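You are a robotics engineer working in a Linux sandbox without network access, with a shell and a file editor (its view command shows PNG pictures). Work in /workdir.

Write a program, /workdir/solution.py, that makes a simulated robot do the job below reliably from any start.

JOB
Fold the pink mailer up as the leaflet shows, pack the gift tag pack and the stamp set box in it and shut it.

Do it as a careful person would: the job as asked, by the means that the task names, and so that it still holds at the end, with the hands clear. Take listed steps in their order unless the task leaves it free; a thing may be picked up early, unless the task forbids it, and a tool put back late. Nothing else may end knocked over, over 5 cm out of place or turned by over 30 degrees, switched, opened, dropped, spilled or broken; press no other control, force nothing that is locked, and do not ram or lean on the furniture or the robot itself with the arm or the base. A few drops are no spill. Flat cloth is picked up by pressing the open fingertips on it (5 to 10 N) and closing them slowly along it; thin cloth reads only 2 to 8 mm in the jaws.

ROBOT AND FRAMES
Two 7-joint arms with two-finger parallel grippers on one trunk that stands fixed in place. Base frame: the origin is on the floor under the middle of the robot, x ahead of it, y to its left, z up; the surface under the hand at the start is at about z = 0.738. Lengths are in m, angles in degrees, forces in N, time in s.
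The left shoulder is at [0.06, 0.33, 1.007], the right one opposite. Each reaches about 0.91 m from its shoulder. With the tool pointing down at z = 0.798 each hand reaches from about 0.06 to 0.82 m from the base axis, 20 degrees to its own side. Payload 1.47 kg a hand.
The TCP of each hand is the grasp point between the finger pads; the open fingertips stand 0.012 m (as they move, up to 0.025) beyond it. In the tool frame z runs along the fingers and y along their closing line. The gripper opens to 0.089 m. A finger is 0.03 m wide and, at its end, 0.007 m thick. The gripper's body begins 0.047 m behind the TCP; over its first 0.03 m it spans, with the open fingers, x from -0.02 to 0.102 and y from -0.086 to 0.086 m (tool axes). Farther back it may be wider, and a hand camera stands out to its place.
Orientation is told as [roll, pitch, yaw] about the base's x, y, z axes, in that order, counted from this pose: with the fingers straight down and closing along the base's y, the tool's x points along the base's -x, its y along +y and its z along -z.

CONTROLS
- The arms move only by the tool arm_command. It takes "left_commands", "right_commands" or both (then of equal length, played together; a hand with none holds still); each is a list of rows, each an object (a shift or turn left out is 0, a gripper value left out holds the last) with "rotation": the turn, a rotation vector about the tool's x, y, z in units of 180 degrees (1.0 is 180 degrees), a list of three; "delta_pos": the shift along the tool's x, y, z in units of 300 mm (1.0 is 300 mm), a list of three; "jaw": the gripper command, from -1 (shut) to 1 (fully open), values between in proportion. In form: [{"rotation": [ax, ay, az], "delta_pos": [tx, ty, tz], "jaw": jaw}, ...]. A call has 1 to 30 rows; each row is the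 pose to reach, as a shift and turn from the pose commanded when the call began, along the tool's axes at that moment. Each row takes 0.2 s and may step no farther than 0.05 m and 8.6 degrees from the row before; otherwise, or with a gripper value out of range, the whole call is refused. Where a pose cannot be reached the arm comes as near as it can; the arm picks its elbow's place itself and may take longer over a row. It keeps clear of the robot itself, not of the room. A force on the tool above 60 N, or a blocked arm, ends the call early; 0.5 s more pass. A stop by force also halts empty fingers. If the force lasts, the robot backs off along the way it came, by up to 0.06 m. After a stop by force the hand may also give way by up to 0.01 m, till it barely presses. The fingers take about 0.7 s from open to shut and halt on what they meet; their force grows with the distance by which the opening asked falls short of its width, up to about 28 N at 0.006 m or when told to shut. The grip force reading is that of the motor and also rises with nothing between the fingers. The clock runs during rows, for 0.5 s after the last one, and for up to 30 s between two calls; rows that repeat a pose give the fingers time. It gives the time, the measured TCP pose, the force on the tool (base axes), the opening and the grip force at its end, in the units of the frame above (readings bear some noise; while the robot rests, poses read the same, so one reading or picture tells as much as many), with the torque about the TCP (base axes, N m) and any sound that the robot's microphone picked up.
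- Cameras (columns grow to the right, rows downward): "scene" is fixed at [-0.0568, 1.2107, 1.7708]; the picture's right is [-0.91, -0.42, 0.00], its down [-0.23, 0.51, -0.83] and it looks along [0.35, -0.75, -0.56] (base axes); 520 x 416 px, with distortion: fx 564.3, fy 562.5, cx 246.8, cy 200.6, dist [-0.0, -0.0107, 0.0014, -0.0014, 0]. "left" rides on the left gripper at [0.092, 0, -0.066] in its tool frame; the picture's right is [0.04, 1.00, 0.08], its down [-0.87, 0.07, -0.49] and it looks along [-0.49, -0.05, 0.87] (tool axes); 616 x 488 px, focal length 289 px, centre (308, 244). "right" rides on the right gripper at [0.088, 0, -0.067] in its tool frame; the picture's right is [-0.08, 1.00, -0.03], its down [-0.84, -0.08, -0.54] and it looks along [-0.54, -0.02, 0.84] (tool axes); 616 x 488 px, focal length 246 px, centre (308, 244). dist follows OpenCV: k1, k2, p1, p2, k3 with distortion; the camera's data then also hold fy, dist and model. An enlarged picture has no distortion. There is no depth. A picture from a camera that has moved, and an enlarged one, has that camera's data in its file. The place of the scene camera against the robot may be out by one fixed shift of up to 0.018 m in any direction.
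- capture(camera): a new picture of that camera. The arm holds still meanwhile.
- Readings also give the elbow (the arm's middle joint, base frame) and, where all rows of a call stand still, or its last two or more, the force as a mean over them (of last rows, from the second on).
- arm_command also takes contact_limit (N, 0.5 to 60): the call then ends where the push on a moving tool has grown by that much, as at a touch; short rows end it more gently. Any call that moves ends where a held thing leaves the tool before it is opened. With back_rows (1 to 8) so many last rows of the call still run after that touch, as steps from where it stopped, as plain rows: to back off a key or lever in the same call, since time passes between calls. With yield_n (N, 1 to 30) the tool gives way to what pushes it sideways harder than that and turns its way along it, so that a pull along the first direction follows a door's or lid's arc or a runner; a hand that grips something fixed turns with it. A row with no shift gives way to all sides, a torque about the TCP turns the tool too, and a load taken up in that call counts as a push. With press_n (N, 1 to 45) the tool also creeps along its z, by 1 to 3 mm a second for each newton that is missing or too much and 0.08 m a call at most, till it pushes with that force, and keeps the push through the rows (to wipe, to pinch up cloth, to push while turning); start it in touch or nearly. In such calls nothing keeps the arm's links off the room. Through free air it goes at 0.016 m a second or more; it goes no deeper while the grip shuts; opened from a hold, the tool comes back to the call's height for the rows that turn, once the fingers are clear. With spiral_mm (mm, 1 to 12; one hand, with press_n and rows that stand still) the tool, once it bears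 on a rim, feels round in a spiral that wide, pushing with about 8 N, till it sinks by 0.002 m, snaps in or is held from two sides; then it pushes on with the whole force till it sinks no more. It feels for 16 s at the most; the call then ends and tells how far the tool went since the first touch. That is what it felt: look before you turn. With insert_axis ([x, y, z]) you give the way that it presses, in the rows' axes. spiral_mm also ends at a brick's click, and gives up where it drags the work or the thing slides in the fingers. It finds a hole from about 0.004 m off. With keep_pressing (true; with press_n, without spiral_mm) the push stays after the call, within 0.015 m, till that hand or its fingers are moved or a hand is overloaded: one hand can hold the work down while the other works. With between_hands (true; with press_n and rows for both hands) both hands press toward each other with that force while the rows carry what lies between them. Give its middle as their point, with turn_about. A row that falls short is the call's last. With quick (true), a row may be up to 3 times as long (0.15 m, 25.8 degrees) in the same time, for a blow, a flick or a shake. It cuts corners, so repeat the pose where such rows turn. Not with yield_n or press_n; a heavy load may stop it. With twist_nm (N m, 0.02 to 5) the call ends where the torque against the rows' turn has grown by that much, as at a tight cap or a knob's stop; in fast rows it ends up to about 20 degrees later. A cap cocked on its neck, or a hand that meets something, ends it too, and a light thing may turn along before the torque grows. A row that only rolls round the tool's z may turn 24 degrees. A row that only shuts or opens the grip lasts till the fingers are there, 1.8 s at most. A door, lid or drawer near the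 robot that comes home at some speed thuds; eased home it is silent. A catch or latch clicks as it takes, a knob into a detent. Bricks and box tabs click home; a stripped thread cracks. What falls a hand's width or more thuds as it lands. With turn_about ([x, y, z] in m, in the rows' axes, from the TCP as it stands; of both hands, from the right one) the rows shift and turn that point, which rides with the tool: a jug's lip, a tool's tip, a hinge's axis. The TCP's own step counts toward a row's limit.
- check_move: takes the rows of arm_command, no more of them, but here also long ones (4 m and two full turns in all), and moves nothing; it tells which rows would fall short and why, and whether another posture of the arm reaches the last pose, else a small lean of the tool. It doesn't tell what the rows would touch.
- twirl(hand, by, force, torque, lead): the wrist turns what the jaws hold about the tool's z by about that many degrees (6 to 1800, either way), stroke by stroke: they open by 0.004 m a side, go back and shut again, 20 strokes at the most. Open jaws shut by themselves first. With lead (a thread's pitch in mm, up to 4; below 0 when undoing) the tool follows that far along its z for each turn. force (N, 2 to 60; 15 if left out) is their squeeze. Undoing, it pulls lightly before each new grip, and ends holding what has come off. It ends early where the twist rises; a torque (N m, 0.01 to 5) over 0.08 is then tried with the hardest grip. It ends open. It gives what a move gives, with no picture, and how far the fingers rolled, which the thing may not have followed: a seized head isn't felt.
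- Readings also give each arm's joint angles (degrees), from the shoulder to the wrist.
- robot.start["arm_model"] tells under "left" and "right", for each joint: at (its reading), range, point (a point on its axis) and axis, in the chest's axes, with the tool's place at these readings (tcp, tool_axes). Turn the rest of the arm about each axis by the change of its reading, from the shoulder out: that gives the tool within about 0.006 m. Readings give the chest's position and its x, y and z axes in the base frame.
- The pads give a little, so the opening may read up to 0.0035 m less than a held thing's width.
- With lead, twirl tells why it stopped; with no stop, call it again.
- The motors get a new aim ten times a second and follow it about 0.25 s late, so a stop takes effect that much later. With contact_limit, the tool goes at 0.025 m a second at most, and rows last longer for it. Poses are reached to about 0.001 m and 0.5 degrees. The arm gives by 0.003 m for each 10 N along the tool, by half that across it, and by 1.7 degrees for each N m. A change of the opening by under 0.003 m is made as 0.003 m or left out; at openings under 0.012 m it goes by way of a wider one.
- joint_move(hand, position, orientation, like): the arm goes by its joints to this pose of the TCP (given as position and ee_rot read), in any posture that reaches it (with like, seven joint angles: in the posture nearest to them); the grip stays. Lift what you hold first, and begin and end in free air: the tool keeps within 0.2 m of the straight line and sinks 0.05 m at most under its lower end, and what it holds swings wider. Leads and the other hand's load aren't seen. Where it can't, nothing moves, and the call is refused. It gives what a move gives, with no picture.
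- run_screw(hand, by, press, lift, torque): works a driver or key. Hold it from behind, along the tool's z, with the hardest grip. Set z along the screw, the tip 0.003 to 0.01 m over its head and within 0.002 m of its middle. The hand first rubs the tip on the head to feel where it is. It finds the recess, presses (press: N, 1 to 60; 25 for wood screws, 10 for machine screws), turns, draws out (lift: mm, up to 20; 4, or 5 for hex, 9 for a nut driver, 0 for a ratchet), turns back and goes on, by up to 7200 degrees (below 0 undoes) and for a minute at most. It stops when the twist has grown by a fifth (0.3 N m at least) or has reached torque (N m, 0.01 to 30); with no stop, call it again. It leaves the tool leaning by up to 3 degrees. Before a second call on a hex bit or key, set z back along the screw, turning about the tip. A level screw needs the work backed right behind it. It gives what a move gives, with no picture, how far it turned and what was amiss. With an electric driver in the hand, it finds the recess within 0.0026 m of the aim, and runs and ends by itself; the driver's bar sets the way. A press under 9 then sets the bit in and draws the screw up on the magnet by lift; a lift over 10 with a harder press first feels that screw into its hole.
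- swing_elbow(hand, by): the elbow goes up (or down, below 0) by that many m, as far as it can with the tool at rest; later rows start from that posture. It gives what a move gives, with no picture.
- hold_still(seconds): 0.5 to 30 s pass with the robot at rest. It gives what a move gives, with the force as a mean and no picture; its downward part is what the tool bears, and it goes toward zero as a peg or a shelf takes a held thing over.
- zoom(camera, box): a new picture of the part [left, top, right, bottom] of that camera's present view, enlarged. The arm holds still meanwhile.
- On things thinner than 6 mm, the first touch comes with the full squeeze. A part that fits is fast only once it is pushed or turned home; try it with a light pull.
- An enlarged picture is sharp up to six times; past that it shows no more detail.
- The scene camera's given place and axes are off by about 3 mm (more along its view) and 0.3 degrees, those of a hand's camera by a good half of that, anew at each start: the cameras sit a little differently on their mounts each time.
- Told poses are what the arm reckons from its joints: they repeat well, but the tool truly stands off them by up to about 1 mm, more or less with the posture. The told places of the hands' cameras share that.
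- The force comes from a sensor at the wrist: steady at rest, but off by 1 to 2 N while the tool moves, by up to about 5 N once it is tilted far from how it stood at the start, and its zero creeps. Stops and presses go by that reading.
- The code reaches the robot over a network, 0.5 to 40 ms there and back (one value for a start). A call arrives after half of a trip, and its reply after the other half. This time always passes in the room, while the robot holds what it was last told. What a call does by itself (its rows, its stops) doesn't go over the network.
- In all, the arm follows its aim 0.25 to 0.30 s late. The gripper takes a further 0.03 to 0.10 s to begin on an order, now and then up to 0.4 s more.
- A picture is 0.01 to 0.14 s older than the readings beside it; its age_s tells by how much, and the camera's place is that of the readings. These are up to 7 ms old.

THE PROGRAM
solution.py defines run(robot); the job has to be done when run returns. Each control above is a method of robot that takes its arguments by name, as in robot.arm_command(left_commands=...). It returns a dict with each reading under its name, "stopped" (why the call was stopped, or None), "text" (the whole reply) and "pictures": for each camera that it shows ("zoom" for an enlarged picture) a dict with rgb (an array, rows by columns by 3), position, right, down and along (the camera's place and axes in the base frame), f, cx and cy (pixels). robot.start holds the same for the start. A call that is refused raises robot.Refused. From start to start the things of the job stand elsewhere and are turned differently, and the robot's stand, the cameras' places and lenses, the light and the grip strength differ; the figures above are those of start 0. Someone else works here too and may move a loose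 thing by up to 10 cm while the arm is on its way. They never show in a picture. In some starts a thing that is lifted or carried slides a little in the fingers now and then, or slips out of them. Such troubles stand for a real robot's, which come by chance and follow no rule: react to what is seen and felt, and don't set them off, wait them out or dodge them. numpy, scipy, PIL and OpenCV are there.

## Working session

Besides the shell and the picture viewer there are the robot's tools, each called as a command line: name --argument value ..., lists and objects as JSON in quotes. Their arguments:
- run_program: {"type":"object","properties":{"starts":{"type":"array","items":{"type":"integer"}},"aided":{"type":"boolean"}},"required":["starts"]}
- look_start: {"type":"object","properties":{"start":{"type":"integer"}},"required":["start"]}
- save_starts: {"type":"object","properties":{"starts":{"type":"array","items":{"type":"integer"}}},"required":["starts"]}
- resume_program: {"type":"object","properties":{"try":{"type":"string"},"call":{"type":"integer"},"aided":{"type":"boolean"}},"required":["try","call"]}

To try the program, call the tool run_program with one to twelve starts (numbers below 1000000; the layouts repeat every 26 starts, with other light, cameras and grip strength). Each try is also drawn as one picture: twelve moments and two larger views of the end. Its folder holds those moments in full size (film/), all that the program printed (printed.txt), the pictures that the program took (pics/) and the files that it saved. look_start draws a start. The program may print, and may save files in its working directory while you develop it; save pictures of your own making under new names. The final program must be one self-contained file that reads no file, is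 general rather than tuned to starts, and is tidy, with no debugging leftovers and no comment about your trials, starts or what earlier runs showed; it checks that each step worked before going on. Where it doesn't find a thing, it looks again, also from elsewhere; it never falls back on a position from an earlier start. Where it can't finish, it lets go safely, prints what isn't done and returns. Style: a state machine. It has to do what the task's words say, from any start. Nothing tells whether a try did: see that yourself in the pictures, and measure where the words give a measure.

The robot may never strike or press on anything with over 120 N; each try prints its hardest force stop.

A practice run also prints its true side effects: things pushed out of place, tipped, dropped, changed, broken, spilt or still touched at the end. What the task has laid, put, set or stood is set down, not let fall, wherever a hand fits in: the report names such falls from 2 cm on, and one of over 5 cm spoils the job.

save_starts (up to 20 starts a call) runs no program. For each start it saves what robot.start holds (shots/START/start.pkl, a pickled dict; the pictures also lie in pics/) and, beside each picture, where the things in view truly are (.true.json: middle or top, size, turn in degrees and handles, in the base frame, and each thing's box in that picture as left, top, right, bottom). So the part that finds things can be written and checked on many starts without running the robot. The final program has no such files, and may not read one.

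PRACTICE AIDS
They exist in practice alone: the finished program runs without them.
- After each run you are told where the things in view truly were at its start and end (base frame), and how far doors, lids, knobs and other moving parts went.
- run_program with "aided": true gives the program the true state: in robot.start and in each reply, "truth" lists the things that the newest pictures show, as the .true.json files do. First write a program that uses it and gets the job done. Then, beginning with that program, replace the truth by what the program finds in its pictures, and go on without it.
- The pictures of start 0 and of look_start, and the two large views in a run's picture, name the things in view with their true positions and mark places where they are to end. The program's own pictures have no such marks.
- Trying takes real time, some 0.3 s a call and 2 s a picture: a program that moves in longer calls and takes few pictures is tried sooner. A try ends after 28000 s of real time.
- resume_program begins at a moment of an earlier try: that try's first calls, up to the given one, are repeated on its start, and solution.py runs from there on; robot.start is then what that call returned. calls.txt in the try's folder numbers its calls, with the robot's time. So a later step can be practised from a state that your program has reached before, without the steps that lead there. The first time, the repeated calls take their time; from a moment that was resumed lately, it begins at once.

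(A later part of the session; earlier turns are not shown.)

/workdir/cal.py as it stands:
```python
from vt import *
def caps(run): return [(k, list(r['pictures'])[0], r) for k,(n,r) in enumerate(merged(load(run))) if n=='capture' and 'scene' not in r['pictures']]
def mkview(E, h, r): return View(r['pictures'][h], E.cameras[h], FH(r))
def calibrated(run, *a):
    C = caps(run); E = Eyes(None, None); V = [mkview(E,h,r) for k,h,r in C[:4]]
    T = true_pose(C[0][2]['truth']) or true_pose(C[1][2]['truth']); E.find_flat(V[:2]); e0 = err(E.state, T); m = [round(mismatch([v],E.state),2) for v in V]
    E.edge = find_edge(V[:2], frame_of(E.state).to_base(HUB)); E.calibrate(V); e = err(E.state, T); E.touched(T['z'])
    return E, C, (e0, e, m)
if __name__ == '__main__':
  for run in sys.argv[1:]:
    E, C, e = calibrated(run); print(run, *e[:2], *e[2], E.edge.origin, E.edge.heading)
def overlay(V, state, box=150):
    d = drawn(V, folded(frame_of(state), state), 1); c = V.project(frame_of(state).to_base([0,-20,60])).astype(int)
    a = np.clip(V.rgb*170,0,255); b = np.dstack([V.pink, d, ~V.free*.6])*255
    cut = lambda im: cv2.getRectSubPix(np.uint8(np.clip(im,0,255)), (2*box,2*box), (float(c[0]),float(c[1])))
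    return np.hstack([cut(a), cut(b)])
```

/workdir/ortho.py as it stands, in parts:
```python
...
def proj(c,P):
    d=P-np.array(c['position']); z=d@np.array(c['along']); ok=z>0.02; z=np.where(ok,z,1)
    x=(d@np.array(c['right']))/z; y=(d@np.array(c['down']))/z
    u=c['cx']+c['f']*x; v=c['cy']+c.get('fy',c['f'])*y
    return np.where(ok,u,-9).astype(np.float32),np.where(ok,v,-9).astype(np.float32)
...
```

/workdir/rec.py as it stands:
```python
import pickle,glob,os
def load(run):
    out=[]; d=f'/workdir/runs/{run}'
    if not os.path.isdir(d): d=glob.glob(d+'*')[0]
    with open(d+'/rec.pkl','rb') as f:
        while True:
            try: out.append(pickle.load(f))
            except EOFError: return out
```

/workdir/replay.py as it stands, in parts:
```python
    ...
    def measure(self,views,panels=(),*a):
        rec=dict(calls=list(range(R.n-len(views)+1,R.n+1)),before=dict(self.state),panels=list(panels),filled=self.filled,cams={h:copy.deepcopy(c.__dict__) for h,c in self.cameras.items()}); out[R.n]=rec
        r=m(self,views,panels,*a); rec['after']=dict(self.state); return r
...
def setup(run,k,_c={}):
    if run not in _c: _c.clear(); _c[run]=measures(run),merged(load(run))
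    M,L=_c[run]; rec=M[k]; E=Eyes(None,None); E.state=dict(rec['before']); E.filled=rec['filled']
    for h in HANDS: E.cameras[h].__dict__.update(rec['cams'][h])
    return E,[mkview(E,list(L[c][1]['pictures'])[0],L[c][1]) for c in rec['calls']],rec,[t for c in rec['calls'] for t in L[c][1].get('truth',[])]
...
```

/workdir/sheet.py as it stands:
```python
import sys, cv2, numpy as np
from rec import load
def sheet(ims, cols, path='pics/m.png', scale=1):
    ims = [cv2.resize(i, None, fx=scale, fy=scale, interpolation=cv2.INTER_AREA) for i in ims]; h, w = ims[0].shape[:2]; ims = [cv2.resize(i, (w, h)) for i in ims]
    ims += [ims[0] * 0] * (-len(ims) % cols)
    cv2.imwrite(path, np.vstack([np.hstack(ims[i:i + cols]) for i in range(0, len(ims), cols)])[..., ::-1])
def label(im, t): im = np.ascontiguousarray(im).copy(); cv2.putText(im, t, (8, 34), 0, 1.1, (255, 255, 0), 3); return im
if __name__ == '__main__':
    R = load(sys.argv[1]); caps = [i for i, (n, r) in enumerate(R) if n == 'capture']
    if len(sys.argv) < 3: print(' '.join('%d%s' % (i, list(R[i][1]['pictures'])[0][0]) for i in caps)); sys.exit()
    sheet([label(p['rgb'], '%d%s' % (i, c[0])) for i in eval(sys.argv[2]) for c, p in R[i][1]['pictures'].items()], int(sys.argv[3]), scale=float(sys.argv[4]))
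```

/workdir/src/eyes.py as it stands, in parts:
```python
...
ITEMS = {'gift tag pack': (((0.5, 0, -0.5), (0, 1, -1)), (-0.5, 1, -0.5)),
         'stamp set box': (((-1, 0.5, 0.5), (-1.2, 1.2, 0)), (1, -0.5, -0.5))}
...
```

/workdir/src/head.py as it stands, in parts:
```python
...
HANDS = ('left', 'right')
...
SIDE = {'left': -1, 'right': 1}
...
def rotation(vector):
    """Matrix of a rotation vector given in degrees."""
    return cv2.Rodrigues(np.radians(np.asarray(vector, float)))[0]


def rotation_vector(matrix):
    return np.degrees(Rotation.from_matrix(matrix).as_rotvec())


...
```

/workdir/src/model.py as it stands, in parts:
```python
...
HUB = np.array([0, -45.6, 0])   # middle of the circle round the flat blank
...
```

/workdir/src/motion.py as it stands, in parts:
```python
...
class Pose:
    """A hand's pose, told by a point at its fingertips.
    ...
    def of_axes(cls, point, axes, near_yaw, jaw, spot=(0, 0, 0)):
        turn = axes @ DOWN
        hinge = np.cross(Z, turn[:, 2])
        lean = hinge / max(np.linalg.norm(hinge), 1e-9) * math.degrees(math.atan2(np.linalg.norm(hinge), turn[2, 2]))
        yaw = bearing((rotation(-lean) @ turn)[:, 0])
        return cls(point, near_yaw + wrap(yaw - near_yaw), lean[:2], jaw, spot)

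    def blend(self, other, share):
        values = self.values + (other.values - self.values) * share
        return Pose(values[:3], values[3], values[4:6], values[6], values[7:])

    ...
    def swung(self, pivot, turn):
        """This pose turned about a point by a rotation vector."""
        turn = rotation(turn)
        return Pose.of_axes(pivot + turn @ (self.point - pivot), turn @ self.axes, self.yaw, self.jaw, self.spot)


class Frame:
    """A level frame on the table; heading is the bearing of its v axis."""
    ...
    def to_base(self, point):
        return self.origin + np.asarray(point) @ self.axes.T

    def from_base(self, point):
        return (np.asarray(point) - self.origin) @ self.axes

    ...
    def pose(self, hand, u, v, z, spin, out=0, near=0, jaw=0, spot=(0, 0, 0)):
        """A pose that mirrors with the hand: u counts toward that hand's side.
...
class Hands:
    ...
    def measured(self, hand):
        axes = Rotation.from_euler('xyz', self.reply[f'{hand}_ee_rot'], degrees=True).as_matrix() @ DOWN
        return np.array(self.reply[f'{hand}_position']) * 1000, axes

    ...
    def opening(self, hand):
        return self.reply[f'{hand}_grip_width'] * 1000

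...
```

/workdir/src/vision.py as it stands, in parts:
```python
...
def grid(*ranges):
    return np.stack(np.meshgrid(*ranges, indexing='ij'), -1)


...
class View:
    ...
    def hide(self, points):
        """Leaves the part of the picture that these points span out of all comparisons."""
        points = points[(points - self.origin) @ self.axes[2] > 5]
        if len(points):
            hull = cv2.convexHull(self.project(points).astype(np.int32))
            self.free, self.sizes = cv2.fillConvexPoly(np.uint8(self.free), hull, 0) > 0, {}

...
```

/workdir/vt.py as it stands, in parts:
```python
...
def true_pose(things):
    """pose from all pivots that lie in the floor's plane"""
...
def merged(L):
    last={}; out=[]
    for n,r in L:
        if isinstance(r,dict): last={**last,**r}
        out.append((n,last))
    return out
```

```bash
cd /workdir; cat ortho.py
```

```text
import pickle,json,cv2,numpy as np
def proj(c,P):
    d=P-np.array(c['position']); z=d@np.array(c['along']); ok=z>0.02; z=np.where(ok,z,1)
    x=(d@np.array(c['right']))/z; y=(d@np.array(c['down']))/z
    u=c['cx']+c['f']*x; v=c['cy']+c.get('fy',c['f'])*y
    return np.where(ok,u,-9).astype(np.float32),np.where(ok,v,-9).astype(np.float32)
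out=[]
for s in range(12):
    d=pickle.load(open(f'shots/{s}/start.pkl','rb'))
    z=[t for c in ('scene','left','right') for t in json.load(open(f'shots/{s}/pics/000_{c}.true.json'))['things'] if t['name']=='pink mailer'][0]['foot_top_z'][0]
    res=0.003
    xs=np.arange(1.1,0.1,-res); ys=np.arange(0.75,-0.75,-res)
    P=np.stack([*np.meshgrid(xs,ys,indexing='ij'),np.full((len(xs),len(ys)),z)],-1)
    im=None
    for k in ('scene','left','right'):
        c=d['pictures'][k]; u,v=proj(c,P); o=cv2.remap(c['rgb'][...,::-1].copy(),u,v,cv2.INTER_LINEAR)
        h,w=c['rgb'].shape[:2]
        if im is None: im=o
        else:
            m=(u>0)&(u<w-1)&(v>0)&(v<h*0.58); im[m]=o[m]
        if k!='scene': print(s,k,c['rgb'].shape,c['f'],c.get('model'),np.round(np.array(c['position'])-d[k+'_position'],3),c['along'],d[k+'_position'],d[k+'_joint angles'][-1])
        else: print(s,k,c['rgb'].shape,c['f'],c.get('model'),c.get('dist'),c['position'])
    for x in np.arange(0.2,1.1,0.1): i=int((1.1-x)/res); cv2.line(im,(0,i),(8,i),(0,0,255)); cv2.putText(im,'%.1f'%x,(9,i+3),0,.3,(0,0,255)); cv2.circle(im,(250,i),2,(255,0,0),-1)
    cv2.putText(im,str(s),(460,20),0,.7,(0,0,255),2); out.append(im)
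cv2.imwrite('pics/m.png',np.vstack([np.hstack(out[i*3:i*3+3]) for i in range(4)]))
```

```bash
cd /workdir && cat > /tmp/o2.py <<'EOF'
import pickle,json,cv2,numpy as np
exec(open('/workdir/ortho.py').read().split('out=[]')[0])
out=[]
for s in range(13):
    d=pickle.load(open(f'shots/{s}/start.pkl','rb'))
    T=[t for c in ('scene','left','right') for t in json.load(open(f'shots/{s}/pics/000_{c}.true.json'))['things']]
    m=[t for t in T if t['name']=='pink mailer'][0]; z=m['foot_top_z'][0]
    res=0.005
    xs=np.arange(1.1,0.0,-res); ys=np.arange(0.95,-0.95,-res)
    P=np.stack([*np.meshgrid(xs,ys,indexing='ij'),np.full((len(xs),len(ys)),z)],-1)
    c=d['pictures']['scene']; u,v=proj(c,P); im=cv2.remap(c['rgb'][...,::-1].copy(),u,v,cv2.INTER_LINEAR)
    for k in ('left','right'):
        c=d['pictures'][k]; u,v=proj(c,P); o=cv2.remap(c['rgb'][...,::-1].copy(),u,v,cv2.INTER_LINEAR); h,w=c['rgb'].shape[:2]
        mm=(u>0)&(u<w-1)&(v>0)&(v<h*0.58); im[mm]=o[mm]
    for x in np.arange(0.1,1.1,0.2):
        for y in np.arange(-.8,.81,.2): cv2.circle(im,(int((.95-y)/res),int((1.1-x)/res)),1,(255,0,0) if abs(y)>.01 else (0,0,255),-1)
    cv2.putText(im,str(s),(5,20),0,.7,(0,0,255),2); out.append(im)
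out+=[out[0]*0]*2
cv2.imwrite('pics/m.png',np.vstack([np.hstack(out[i*3:i*3+3]) for i in range(5)]))
EOF
python3 /tmp/o2.py
```

```text
(no output)
```

View /workdir/pics/m.png

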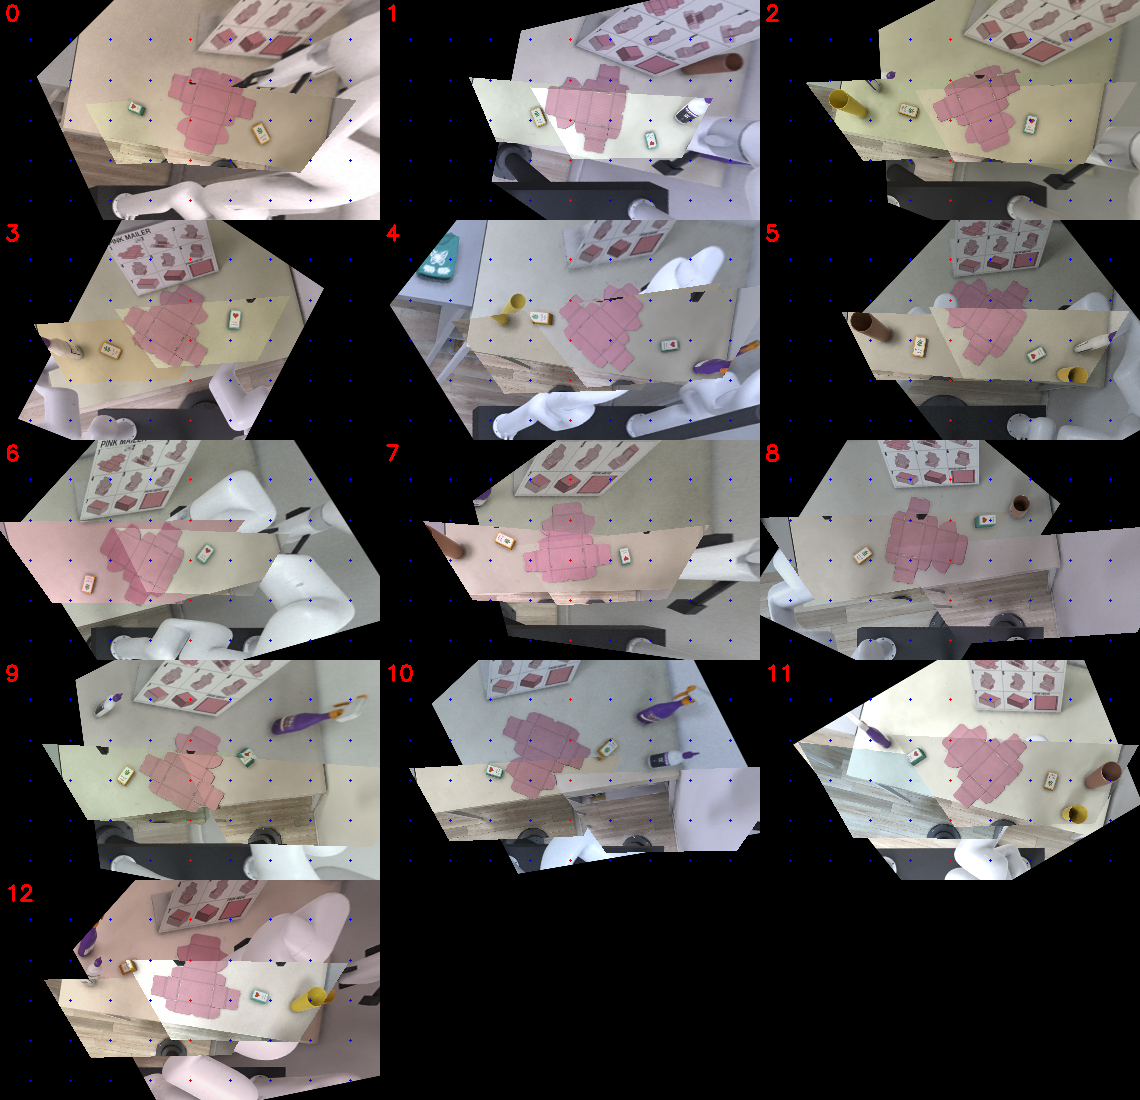

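```bash
cd /workdir && cat > ik.py <<'EOF'
from vt import *
S=pickle.load(open('shots/0/start.pkl','rb'))
def fk(h,q):
    M=S['arm_model'][h]; d=q-np.array(M['at']); R=np.eye(3); t=np.array([0,0,1007.]); P=[];A=[]
    for i in range(7):
        p=np.array(M['point'][i])*1000; a=np.array(M['axis'][i]); P.append(R@p+t); A.append(R@a)
        Ri=rotation(a*d[i]); t=R@(p-Ri@p)+t; R=R@Ri
    tcp=R@(np.array(M['tcp'])*1000)+t; P=np.array(P); A=np.array(A)
    J=np.r_[np.cross(A,tcp-P).T*np.pi/180,A.T]
    return tcp,R@np.array(M['tool_axes']).T,P,A,J
def solve(h,q,pose,up=False):
    for _ in range(300 if up else 8):
        tcp,R,P,A,J=fk(h,q); e=np.r_[pose.tcp-tcp,rotation_vector(pose.axes@R.T)]
        dq=np.linalg.pinv(J)@e; dq/=max(1,abs(dq).max()/15)
        if up:
            n=np.linalg.svd(J)[2][-1]; g=np.cross(A[:3],P[3]-P[:3])[:,2]@n[:3]; dq+=n*np.clip(g*.3,-3,3)
            if abs(g)<.5 and abs(e).max()<.1: break
        elif abs(e).max()<.05: break
        q=q+dq
    return q
def follow(h,q,a,b):
    n=int(max(np.linalg.norm(a.tcp-b.tcp)/15,abs(a.yaw-b.yaw)/5,np.linalg.norm(a.lean-b.lean)/5))+1; Q=[]
    for i in range(n): q=solve(h,q,a.blend(b,(i+1)/n)); Q.append(q)
    return Q
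EDGES={0:(330,-55,-10),1:(323,-50,-12.5),2:(329,-97,-10.5),3:(301,31,15),4:(310,-100,-9),5:(300,-200,-2),6:(269,158,15.5),7:(300,16,0),8:(390,150,8),9:(290,40,3),10:(429,113,9),11:(310,-160,-7),12:(330,-20,-5)}
def bench(k):
    x,y,hd=EDGES[k]; E=Frame([x,y,740],hd); d=np.clip(500+E.from_base([0,0,0])[1],110,190); return E,Frame(E.to_base([0,d,0]),hd)
def begin(h,B):
    q=np.array(S[h+'_joint angles'],float); tcp,R,*_=fk(h,q); p0=Pose.of_axes(tcp+R[:,2]*24,R,0,0)
    v=Frame([0,0,740],0).pose(h,200,500,360,180,near=17); q=solve(h,follow(h,q,p0,v)[-1],v,True)
    L=B.pose(h,150,15,200,270,out=20); return follow(h,q,v,L)[-1],L
if __name__=='__main__':
  for k in (1,3,5,6,8,10):
    E,B=bench(k)
    for h in HANDS:
        q0,L=begin(h,B); F=Frame(B.to_base([-SIDE[h]*80,0,0]),B.heading)
        def on_tuck(angle,u=44,jaw=0): return F.pose(h,u,-58,178+u*.36,90,out=70,jaw=jaw).swung(F.to_base([0,-58,166.5]),F.axes[:,0]*-angle)
        def w(u,v,jaw=0): return F.pose(h,u,v-56,118,90,out=90,jaw=jaw,spot=(0,0,-1))
        def ear(u,v,z=24): return B.pose(h,u,v,z,180,out=np.interp(u,[110,160],[55,42]))
        for name,path in dict(tuck=[on_tuck(0,130,70)]+[on_tuck(a) for a in range(0,123,12)],wing=[w(165,0),w(150,-40),w(112,-40),w(77,34,60),w(45,11,13)],ear=[ear(160,0,60),ear(160,-112),ear(110,-112),ear(55,-21),ear(160,112),ear(110,112)]).items():
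            Q=[q0]; a=L; Ws=[]
            for b in path: Q+=follow(h,Q[-1],a,b); a=b
            Q=np.array(Q); P=np.array([B.from_base(fk(h,q)[2]) for q in Q]); P[...,0]*=SIDE[h]
            print(k,h[0],name,Q.min(0).astype(int),Q.max(0).astype(int),'elb u%d z%d wr u%d'%(P[:,3,0].max(),P[:,3,2].min(),P[:,5,0].max()))
EOF
python3 ik.py
```

```text
1 l tuck [   4    8    0   91   22   60 -133] [ 21  53  18 124  84  94  88] elb u319 z398 wr u282
1 l wing [  -9   12    0  103   22   59 -159] [ 21  41  24 127  89  83  88] elb u381 z455 wr u355
1 l ear [ -3  13   0  82  22  43 -60] [ 21  53  20 137  72  61  88] elb u343 z398 wr u314
1 r tuck [   8  -21  -39  123   22   51 -140] [ 49  40  -5 153  99 116  93] elb u402 z460 wr u283
1 r wing [   8  -13  -33  133   22   51 -173] [ 22  26  -5 153 110 102  93] elb u355 z509 wr u355
1 r ear [  7 -12 -23 117  22  41 -73] [ 17  33  -5 163  93  65  93] elb u341 z483 wr u299
3 l tuck [   8  -30  -56  127   22   42 -142] [ 68  41  -3 157 106 119  97] elb u473 z457 wr u285
3 l wing [   8  -18  -41  137   22   47 -174] [ 32  26  -3 157 116 104  97] elb u395 z511 wr u355
3 l ear [  8 -16 -27 122  22  37 -74] [ 24  31  -3 167  98  65  97] elb u370 z491 wr u299
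3 r tuck [   3    8    0   91   22   62 -134] [ 20  53  17 124  81  96  85] elb u303 z399 wr u282
3 r wing [ -10   12    0  103   22   61 -159] [ 20  41  24 127  86  84  85] elb u368 z456 wr u355
3 r ear [ -3  13   0  80  22  46 -60] [ 20  54  19 136  68  62  85] elb u327 z395 wr u313
5 l tuck [   7   10    8   88   18   33 -135] [ 27  59  34 122  99  70 113] elb u483 z375 wr u286
5 l wing [   0   12    8  102   18   38 -169] [ 27  47  32 129 112  67 113] elb u505 z432 wr u355
5 l ear [ -5  15   8  90  18  16 -69] [ 27  52  48 136 102  52 113] elb u509 z406 wr u323
5 r tuck [   2   -3  -29  110   20   66 -141] [ 10  44 -18 141  73 122  69] elb u159 z440 wr u279
5 r wing [ -21   -2  -24  121   20   66 -167] [  4  35  -5 135  76 107  69] elb u221 z476 wr u355
5 r ear [-11  -2 -20  97  20  60 -73] [  4  43 -10 144  64  77  69] elb u188 z442 wr u298
6 l tuck [   0  -55 -124  133   17   26 -113] [106 -20 -14 163  49  70  82] elb u459 z414 wr u291
6 l wing [   0  -21  -66  139   17   59 -180] [ 28  34 -14 154  93 115  82] elb u285 z488 wr u355
6 l ear [  0 -20 -45 120  17  47 -77] [ 17  35 -14 166  80  79  82] elb u258 z481 wr u294
6 r tuck [   2   14    7   82   19   43 -130] [ 28  62  37 119  84  79 100] elb u414 z362 wr u284
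6 r wing [  -9   17    7   96   19   50 -160] [ 28  51  40 124  91  66 100] elb u483 z415 wr u355
6 r ear [ -6  19   7  77  19  29 -55] [ 28  59  43 134  75  59 100] elb u454 z375 wr u323
8 l tuck [   5  -11  -35  116   20   61 -139] [ 25  42 -13 145  84 119  79] elb u254 z450 wr u280
8 l wing [  -9   -7  -27  127   20   61 -170] [  6  30 -10 144  90 104  79] elb u248 z492 wr u355
8 l ear [ -5  -7 -20 106  20  52 -72] [  6  39 -12 154  75  72  79] elb u235 z461 wr u298
8 r tuck [   3   11    4   85   20   45 -132] [ 25  59  30 121  89  80 101] elb u413 z376 wr u284
8 r wing [  -7   14    4   99   20   49 -162] [ 25  47  32 126  98  71 101] elb u464 z433 wr u355
8 r ear [ -5  16   4  82  20  30 -59] [ 25  55  36 136  83  57 101] elb u441 z391 wr u321
10 l tuck [   4   -5  -21  110   22   60 -138] [ 17  43 -11 139  86 111  84] elb u281 z443 wr u280
10 l wing [ -10   -1  -17  121   22   59 -167] [  8  31  -2 140  96  99  84] elb u288 z491 wr u355
10 l ear [ -6  -1 -13 100  22  49 -69] [  8  41  -4 150  78  67  84] elb u272 z450 wr u302
10 r tuck [  -3   15    1   78   21   49 -129] [ 22  62  31 116  81  84  95] elb u385 z358 wr u284
10 r wing [ -15   19    1   92   21   55 -157] [ 22  50  35 121  88  71  95] elb u452 z418 wr u355
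10 r ear [ -9  21   1  70  21  35 -54] [ 22  61  33 131  71  62  95] elb u413 z362 wr u322
```

```bash
cd /workdir && cat > /tmp/d.py <<'EOF'
from ik import *
def things(k):
    T={}
    for s in (k,k+26,k+52):
        for f in glob.glob(f'shots/{s}/pics/*.true.json'):
            for t in json.load(open(f))['things']: T[t['name']]=t
    return T
if __name__=='__main__':
  for k in range(13):
    T=things(k); m=T['pink mailer']; F=Frame(np.array(m['centre'])*1000,m['yaw']-90); hub=F.to_base(HUB); E,B=bench(k); h=E.from_base(hub)
    print(k,'hubv %.0f bench %.0f'%(h[1],E.from_base(B.origin)[1]),end=': ')
    for n,t in T.items():
        if 'mailer' in n: continue
        p=E.from_base(np.array(t.get('centre',t.get('top')))*1000)
        print(n[:6],'(%.0f,%.0f)'%(p[0]-h[0],p[1]),('' if n in ITEMS else 'x'.join('%.0f'%(x*1000) for x in t['size'])),end='; ')
    print()
EOF
cp /tmp/d.py distr.py; python3 distr.py
```

```text
0 hubv 239 bench 165: gift t (272,150) ; stamp  (-354,167) ; 
1 hubv 247 bench 174: gift t (-245,141) ; stamp  (323,150) ; glue b (447,293) 66x42x175; water  (535,156) 99x52x225; 
2 hubv 253 bench 159: gift t (-344,157) ; stamp  (263,199) ; 
3 hubv 272 bench 190: gift t (-317,236) ; stamp  (311,223) ; glue b (-477,273) 66x42x175; 
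4 hubv 257 bench 178: gift t (-302,256) ; stamp  (338,221) ; water  (506,134) 99x52x225; 
5 hubv 304 bench 190: gift t (-331,155) ; stamp  (249,135) ; plasti (387,44) 74x72x100; pen po (-513,211) 80x80x104; glue b (470,177) 66x42x175; 
6 hubv 242 bench 190: gift t (-303,200) ; stamp  (295,188) ; 
7 hubv 257 bench 190: gift t (-304,290) ; stamp  (291,216) ; 
8 hubv 198 bench 110: gift t (-293,165) ; stamp  (320,248) ; 
9 hubv 240 bench 190: gift t (-299,243) ; stamp  (299,300) ; 
10 hubv 216 bench 110: gift t (311,173) ; stamp  (-242,154) ; glue b (518,75) 66x42x175; 
11 hubv 266 bench 173: gift t (342,224) ; stamp  (-330,258) ; plasti (445,75) 74x72x100; pen po (547,248) 80x80x104; 
12 hubv 255 bench 170: gift t (-348,295) ; stamp  (310,213) ; glue b (-535,219) 66x42x175; water  (-564,370) 99x52x225; plasti (496,186) 74x72x100; 
```

```bash
cd /workdir; cat replay.py evalm.py; python3 replay.py 043_start2 264
```

```text
"""replay.py RUN call... : replays the recorded replies through the run's own program; keeps (views, state before, panels, state after) of each measure"""
import sys, os, pickle, copy, numpy as np, cv2
sys.path.insert(0,'/workdir')
from rec import load
def measures(run):
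    path=f'/tmp/meas_{run}.pkl'
    if os.path.exists(path): return pickle.load(open(path,'rb'))
    L=load(run); src=open(f'/workdir/runs/{run}/solution.py').read().replace("open('log.txt', 'w')","open('/tmp/log.txt', 'w')"); G={'__name__':'x'}; exec(src,G); out={}
    class End(BaseException): pass
    class R:
        class Refused(Exception): pass
        start=L[0][1]; n=0
        def __getattr__(s,name):
            def call(**kw):
                R.n+=1
                if R.n>=len(L): raise End
                assert L[R.n][0]==name,(R.n,name)
                if isinstance(L[R.n][1],str): raise R.Refused(L[R.n][1])
                return L[R.n][1]
            return call
    m=G['Eyes'].measure
    def measure(self,views,panels=(),*a):
        rec=dict(calls=list(range(R.n-len(views)+1,R.n+1)),before=dict(self.state),panels=list(panels),filled=self.filled,cams={h:copy.deepcopy(c.__dict__) for h,c in self.cameras.items()}); out[R.n]=rec
        r=m(self,views,panels,*a); rec['after']=dict(self.state); return r
    G['Eyes'].measure=measure
    try: G['_run'](R())
    except (End,RuntimeError): pass
    pickle.dump(out,open(path,'wb')); return out
from cal import *
def setup(run,k,_c={}):
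    if run not in _c: _c.clear(); _c[run]=measures(run),merged(load(run))
    M,L=_c[run]; rec=M[k]; E=Eyes(None,None); E.state=dict(rec['before']); E.filled=rec['filled']
    for h in HANDS: E.cameras[h].__dict__.update(rec['cams'][h])
    return E,[mkview(E,list(L[c][1]['pictures'])[0],L[c][1]) for c in rec['calls']],rec,[t for c in rec['calls'] for t in L[c][1].get('truth',[])]
if __name__=='__main__':
    from sheet import sheet; ims=[]
    for k in map(int,sys.argv[2:]):
        E,V,rec,T=setup(sys.argv[1],k); S=dict(E.state)
        try: E.measure(V,rec['panels'])
        except Trouble as e: print(e)
        print(k,{p:round(E.state[p]) for p in rec['panels']+['x','y','heading']},'%.2f -> %.2f'%(mismatch(V,S),mismatch(V,E.state)))
        for v in V: ims.append(np.hstack([overlay(v,S,int(os.environ.get('B',150))),overlay(v,E.state,int(os.environ.get('B',150)))[:,2*int(os.environ.get('B',150)):]]))
    sheet(ims,2 if len(ims)>1 else 1,scale=150/int(os.environ.get('B',150)))
"""evalm.py RUN... : re-runs every measure of these runs with the present vision code and prints the notable errors"""
from replay import *
sw = lambda n: n.replace('left','R').replace('right','left').replace('R','right')
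for run in sys.argv[1:]:
    errs=[]; out=[]
    for k in measures(run):
        E,V,rec,tr=setup(run,k); T=true_pose(tr); now={sw(t['name'][12:]): t['now'] for t in tr if 'now' in t}
        try: E.measure(V,rec['panels'])
        except Trouble as x: out.append('%d TROUBLE'%k); continue
        s=''
        if T:
            e=err(E.state,T); e[:2]=(np.r_[e[:2],0]@frame_of(T).axes)[:2]; errs.append(e)
            if abs(e[:2]).max()>2.5 or abs(e[3])>1.3: s+=str(e[[0,1,3]])
        for p in dict.fromkeys(['front wall','back wall',*rec['panels']]):
            if p in E.state and (abs(E.state[p]-now[p])>(4 if 'wall' in p else 9) if p in now else p in rec['panels'] and abs(E.state[p]-rec['before'][p])>9): s+=' %s %.0f/%.0f'%(''.join(w[0] for w in p.split()),E.state[p],now.get(p,999))
        if E.misfit>.1: s+=' mis%.2f'%E.misfit
        if s: out.append('%d %s'%(k,s))
    print(run,'rms',np.sqrt(np.mean(np.square(errs),0)),' | '.join(out))
While folding the ears in: stopped in row 5 (right hand): the arm was blocked (forearm on something outside); the commanded pose is now the measured one
While folding the ears in: stopped in row 8 (right hand): the arm was blocked (forearm on something outside); the commanded pose is now the measured one
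While packing the items: the mailer does not look as it should
the mailer does not look as it should
264 {'x': 483, 'y': -127, 'heading': -11} 1.00 -> 1.00
```

View /workdir/pics/m.png

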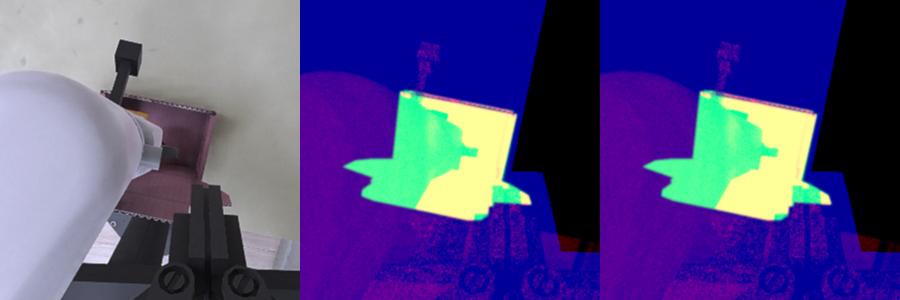

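```bash
cd /workdir && cat cal.py | head -40; grep -n "above" runs/042_start6/log.txt runs/043_start1/log.txt runs/043_start2/log.txt | cut -c1-80
```

```text
from vt import *
def caps(run): return [(k, list(r['pictures'])[0], r) for k,(n,r) in enumerate(merged(load(run))) if n=='capture' and 'scene' not in r['pictures']]
def mkview(E, h, r): return View(r['pictures'][h], E.cameras[h], FH(r))
def calibrated(run, *a):
    C = caps(run); E = Eyes(None, None); V = [mkview(E,h,r) for k,h,r in C[:4]]
    T = true_pose(C[0][2]['truth']) or true_pose(C[1][2]['truth']); E.find_flat(V[:2]); e0 = err(E.state, T); m = [round(mismatch([v],E.state),2) for v in V]
    E.edge = find_edge(V[:2], frame_of(E.state).to_base(HUB)); E.calibrate(V); e = err(E.state, T); E.touched(T['z'])
    return E, C, (e0, e, m)
if __name__ == '__main__':
  for run in sys.argv[1:]:
    E, C, e = calibrated(run); print(run, *e[:2], *e[2], E.edge.origin, E.edge.heading)
def overlay(V, state, box=150):
    d = drawn(V, folded(frame_of(state), state), 1); c = V.project(frame_of(state).to_base([0,-20,60])).astype(int)
    a = np.clip(V.rgb*170,0,255); b = np.dstack([V.pink, d, ~V.free*.6])*255
    cut = lambda im: cv2.getRectSubPix(np.uint8(np.clip(im,0,255)), (2*box,2*box), (float(c[0]),float(c[1])))
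    return np.hstack([cut(a), cut(b)])
runs/042_start6/log.txt:56:#175 276s above L:w48.5 R:F(-1 1 1)e(-0 1 0) M(455 21
runs/042_start6/log.txt:63:#193 298s above M(456 211 739) 16 t0
runs/043_start1/log.txt:59:#200 297s above L:w49.0 M(494 -87 740) -13 t0
runs/043_start1/log.txt:66:#218 320s above R:w42.2 M(495 -89 740) -13 t0
runs/043_start2/log.txt:69:#262 366s above L:w50.0 M(485 -128 746) -11 t0 hardes
```

```bash
cd /workdir && cat > /tmp/p.py <<'EOF'
import sys; sys.path.insert(0,'/workdir')
from replay import *
from sheet import sheet
ims=[]
for run,ks in (('042_start6',(177,195)),('043_start1',(202,220)),('043_start2',(264,))):
    L=merged(load(run))
    for k in ks:
        E,V,rec,tr=setup(run,k); r=L[k-1][1]; h=list(r['pictures'])[0]; T=true_pose(r['truth']+tr) or rec['before']
        for dx,dy,dh in ((0,0,0),(15,0,0),(0,-15,5),(60,50,20)):
            v=mkview(E,h,r); tcp,ax=FH(r).measured(h); w=FH(r).opening(h)/2+3
            v.hide(tcp+grid([-55,55],[-w,w],[10,38]).reshape(-1,3)@ax.T)
            E.state={**rec['before']}; E.state['x']+=dx; E.state['y']+=dy; E.state['heading']+=dh
            try: E.measure([v]); print(err(E.state,T)[[0,1,3]],'%.2f'%E.misfit,end=' | ')
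            except Trouble as e: print('T%.2f'%E.misfit,end=' | ')
            if not dx and not dy: ims.append(overlay(v,E.state,290))
        print()
sheet(ims,2,scale=.45)
EOF
python3 /tmp/p.py | grep -v While
```

```text
[-1.2 -0.9 -0.4] 0.01 | [-1.9 -1.2 -0.4] 0.01 | [-1.3 -0.9 -0.4] 0.01 | [-26.  -40.1 -90.8] 0.08 | 
[ 0.3 -0.6 -0.2] 0.03 | [ 0.1 -0.6 -0.2] 0.05 | [ 0.3 -0.6 -0.2] 0.06 | T0.44 | 
The mailer is folded, packed and shut.
[ 0.4 -0.4  0.1] 0.01 | [-0.1 -0.3  0. ] 0.01 | [ 0.2 -0.5 -0. ] 0.01 | [ 1.3  0.1 -0.6] 0.01 | 
[-0.7  0.6  0.2] 0.09 | [-1.1  0.5  0.5] 0.11 | [-0.7  0.5  0.2] 0.18 | [-1.   0.5  0.4] 0.05 | 
[ 0.2  0.9 -0.1] 0.01 | [-0.   0.9 -0.1] 0.01 | [ 0.2  0.9 -0.2] 0.01 | [-39.  -20.6 -89.8] 0.04 | 
```

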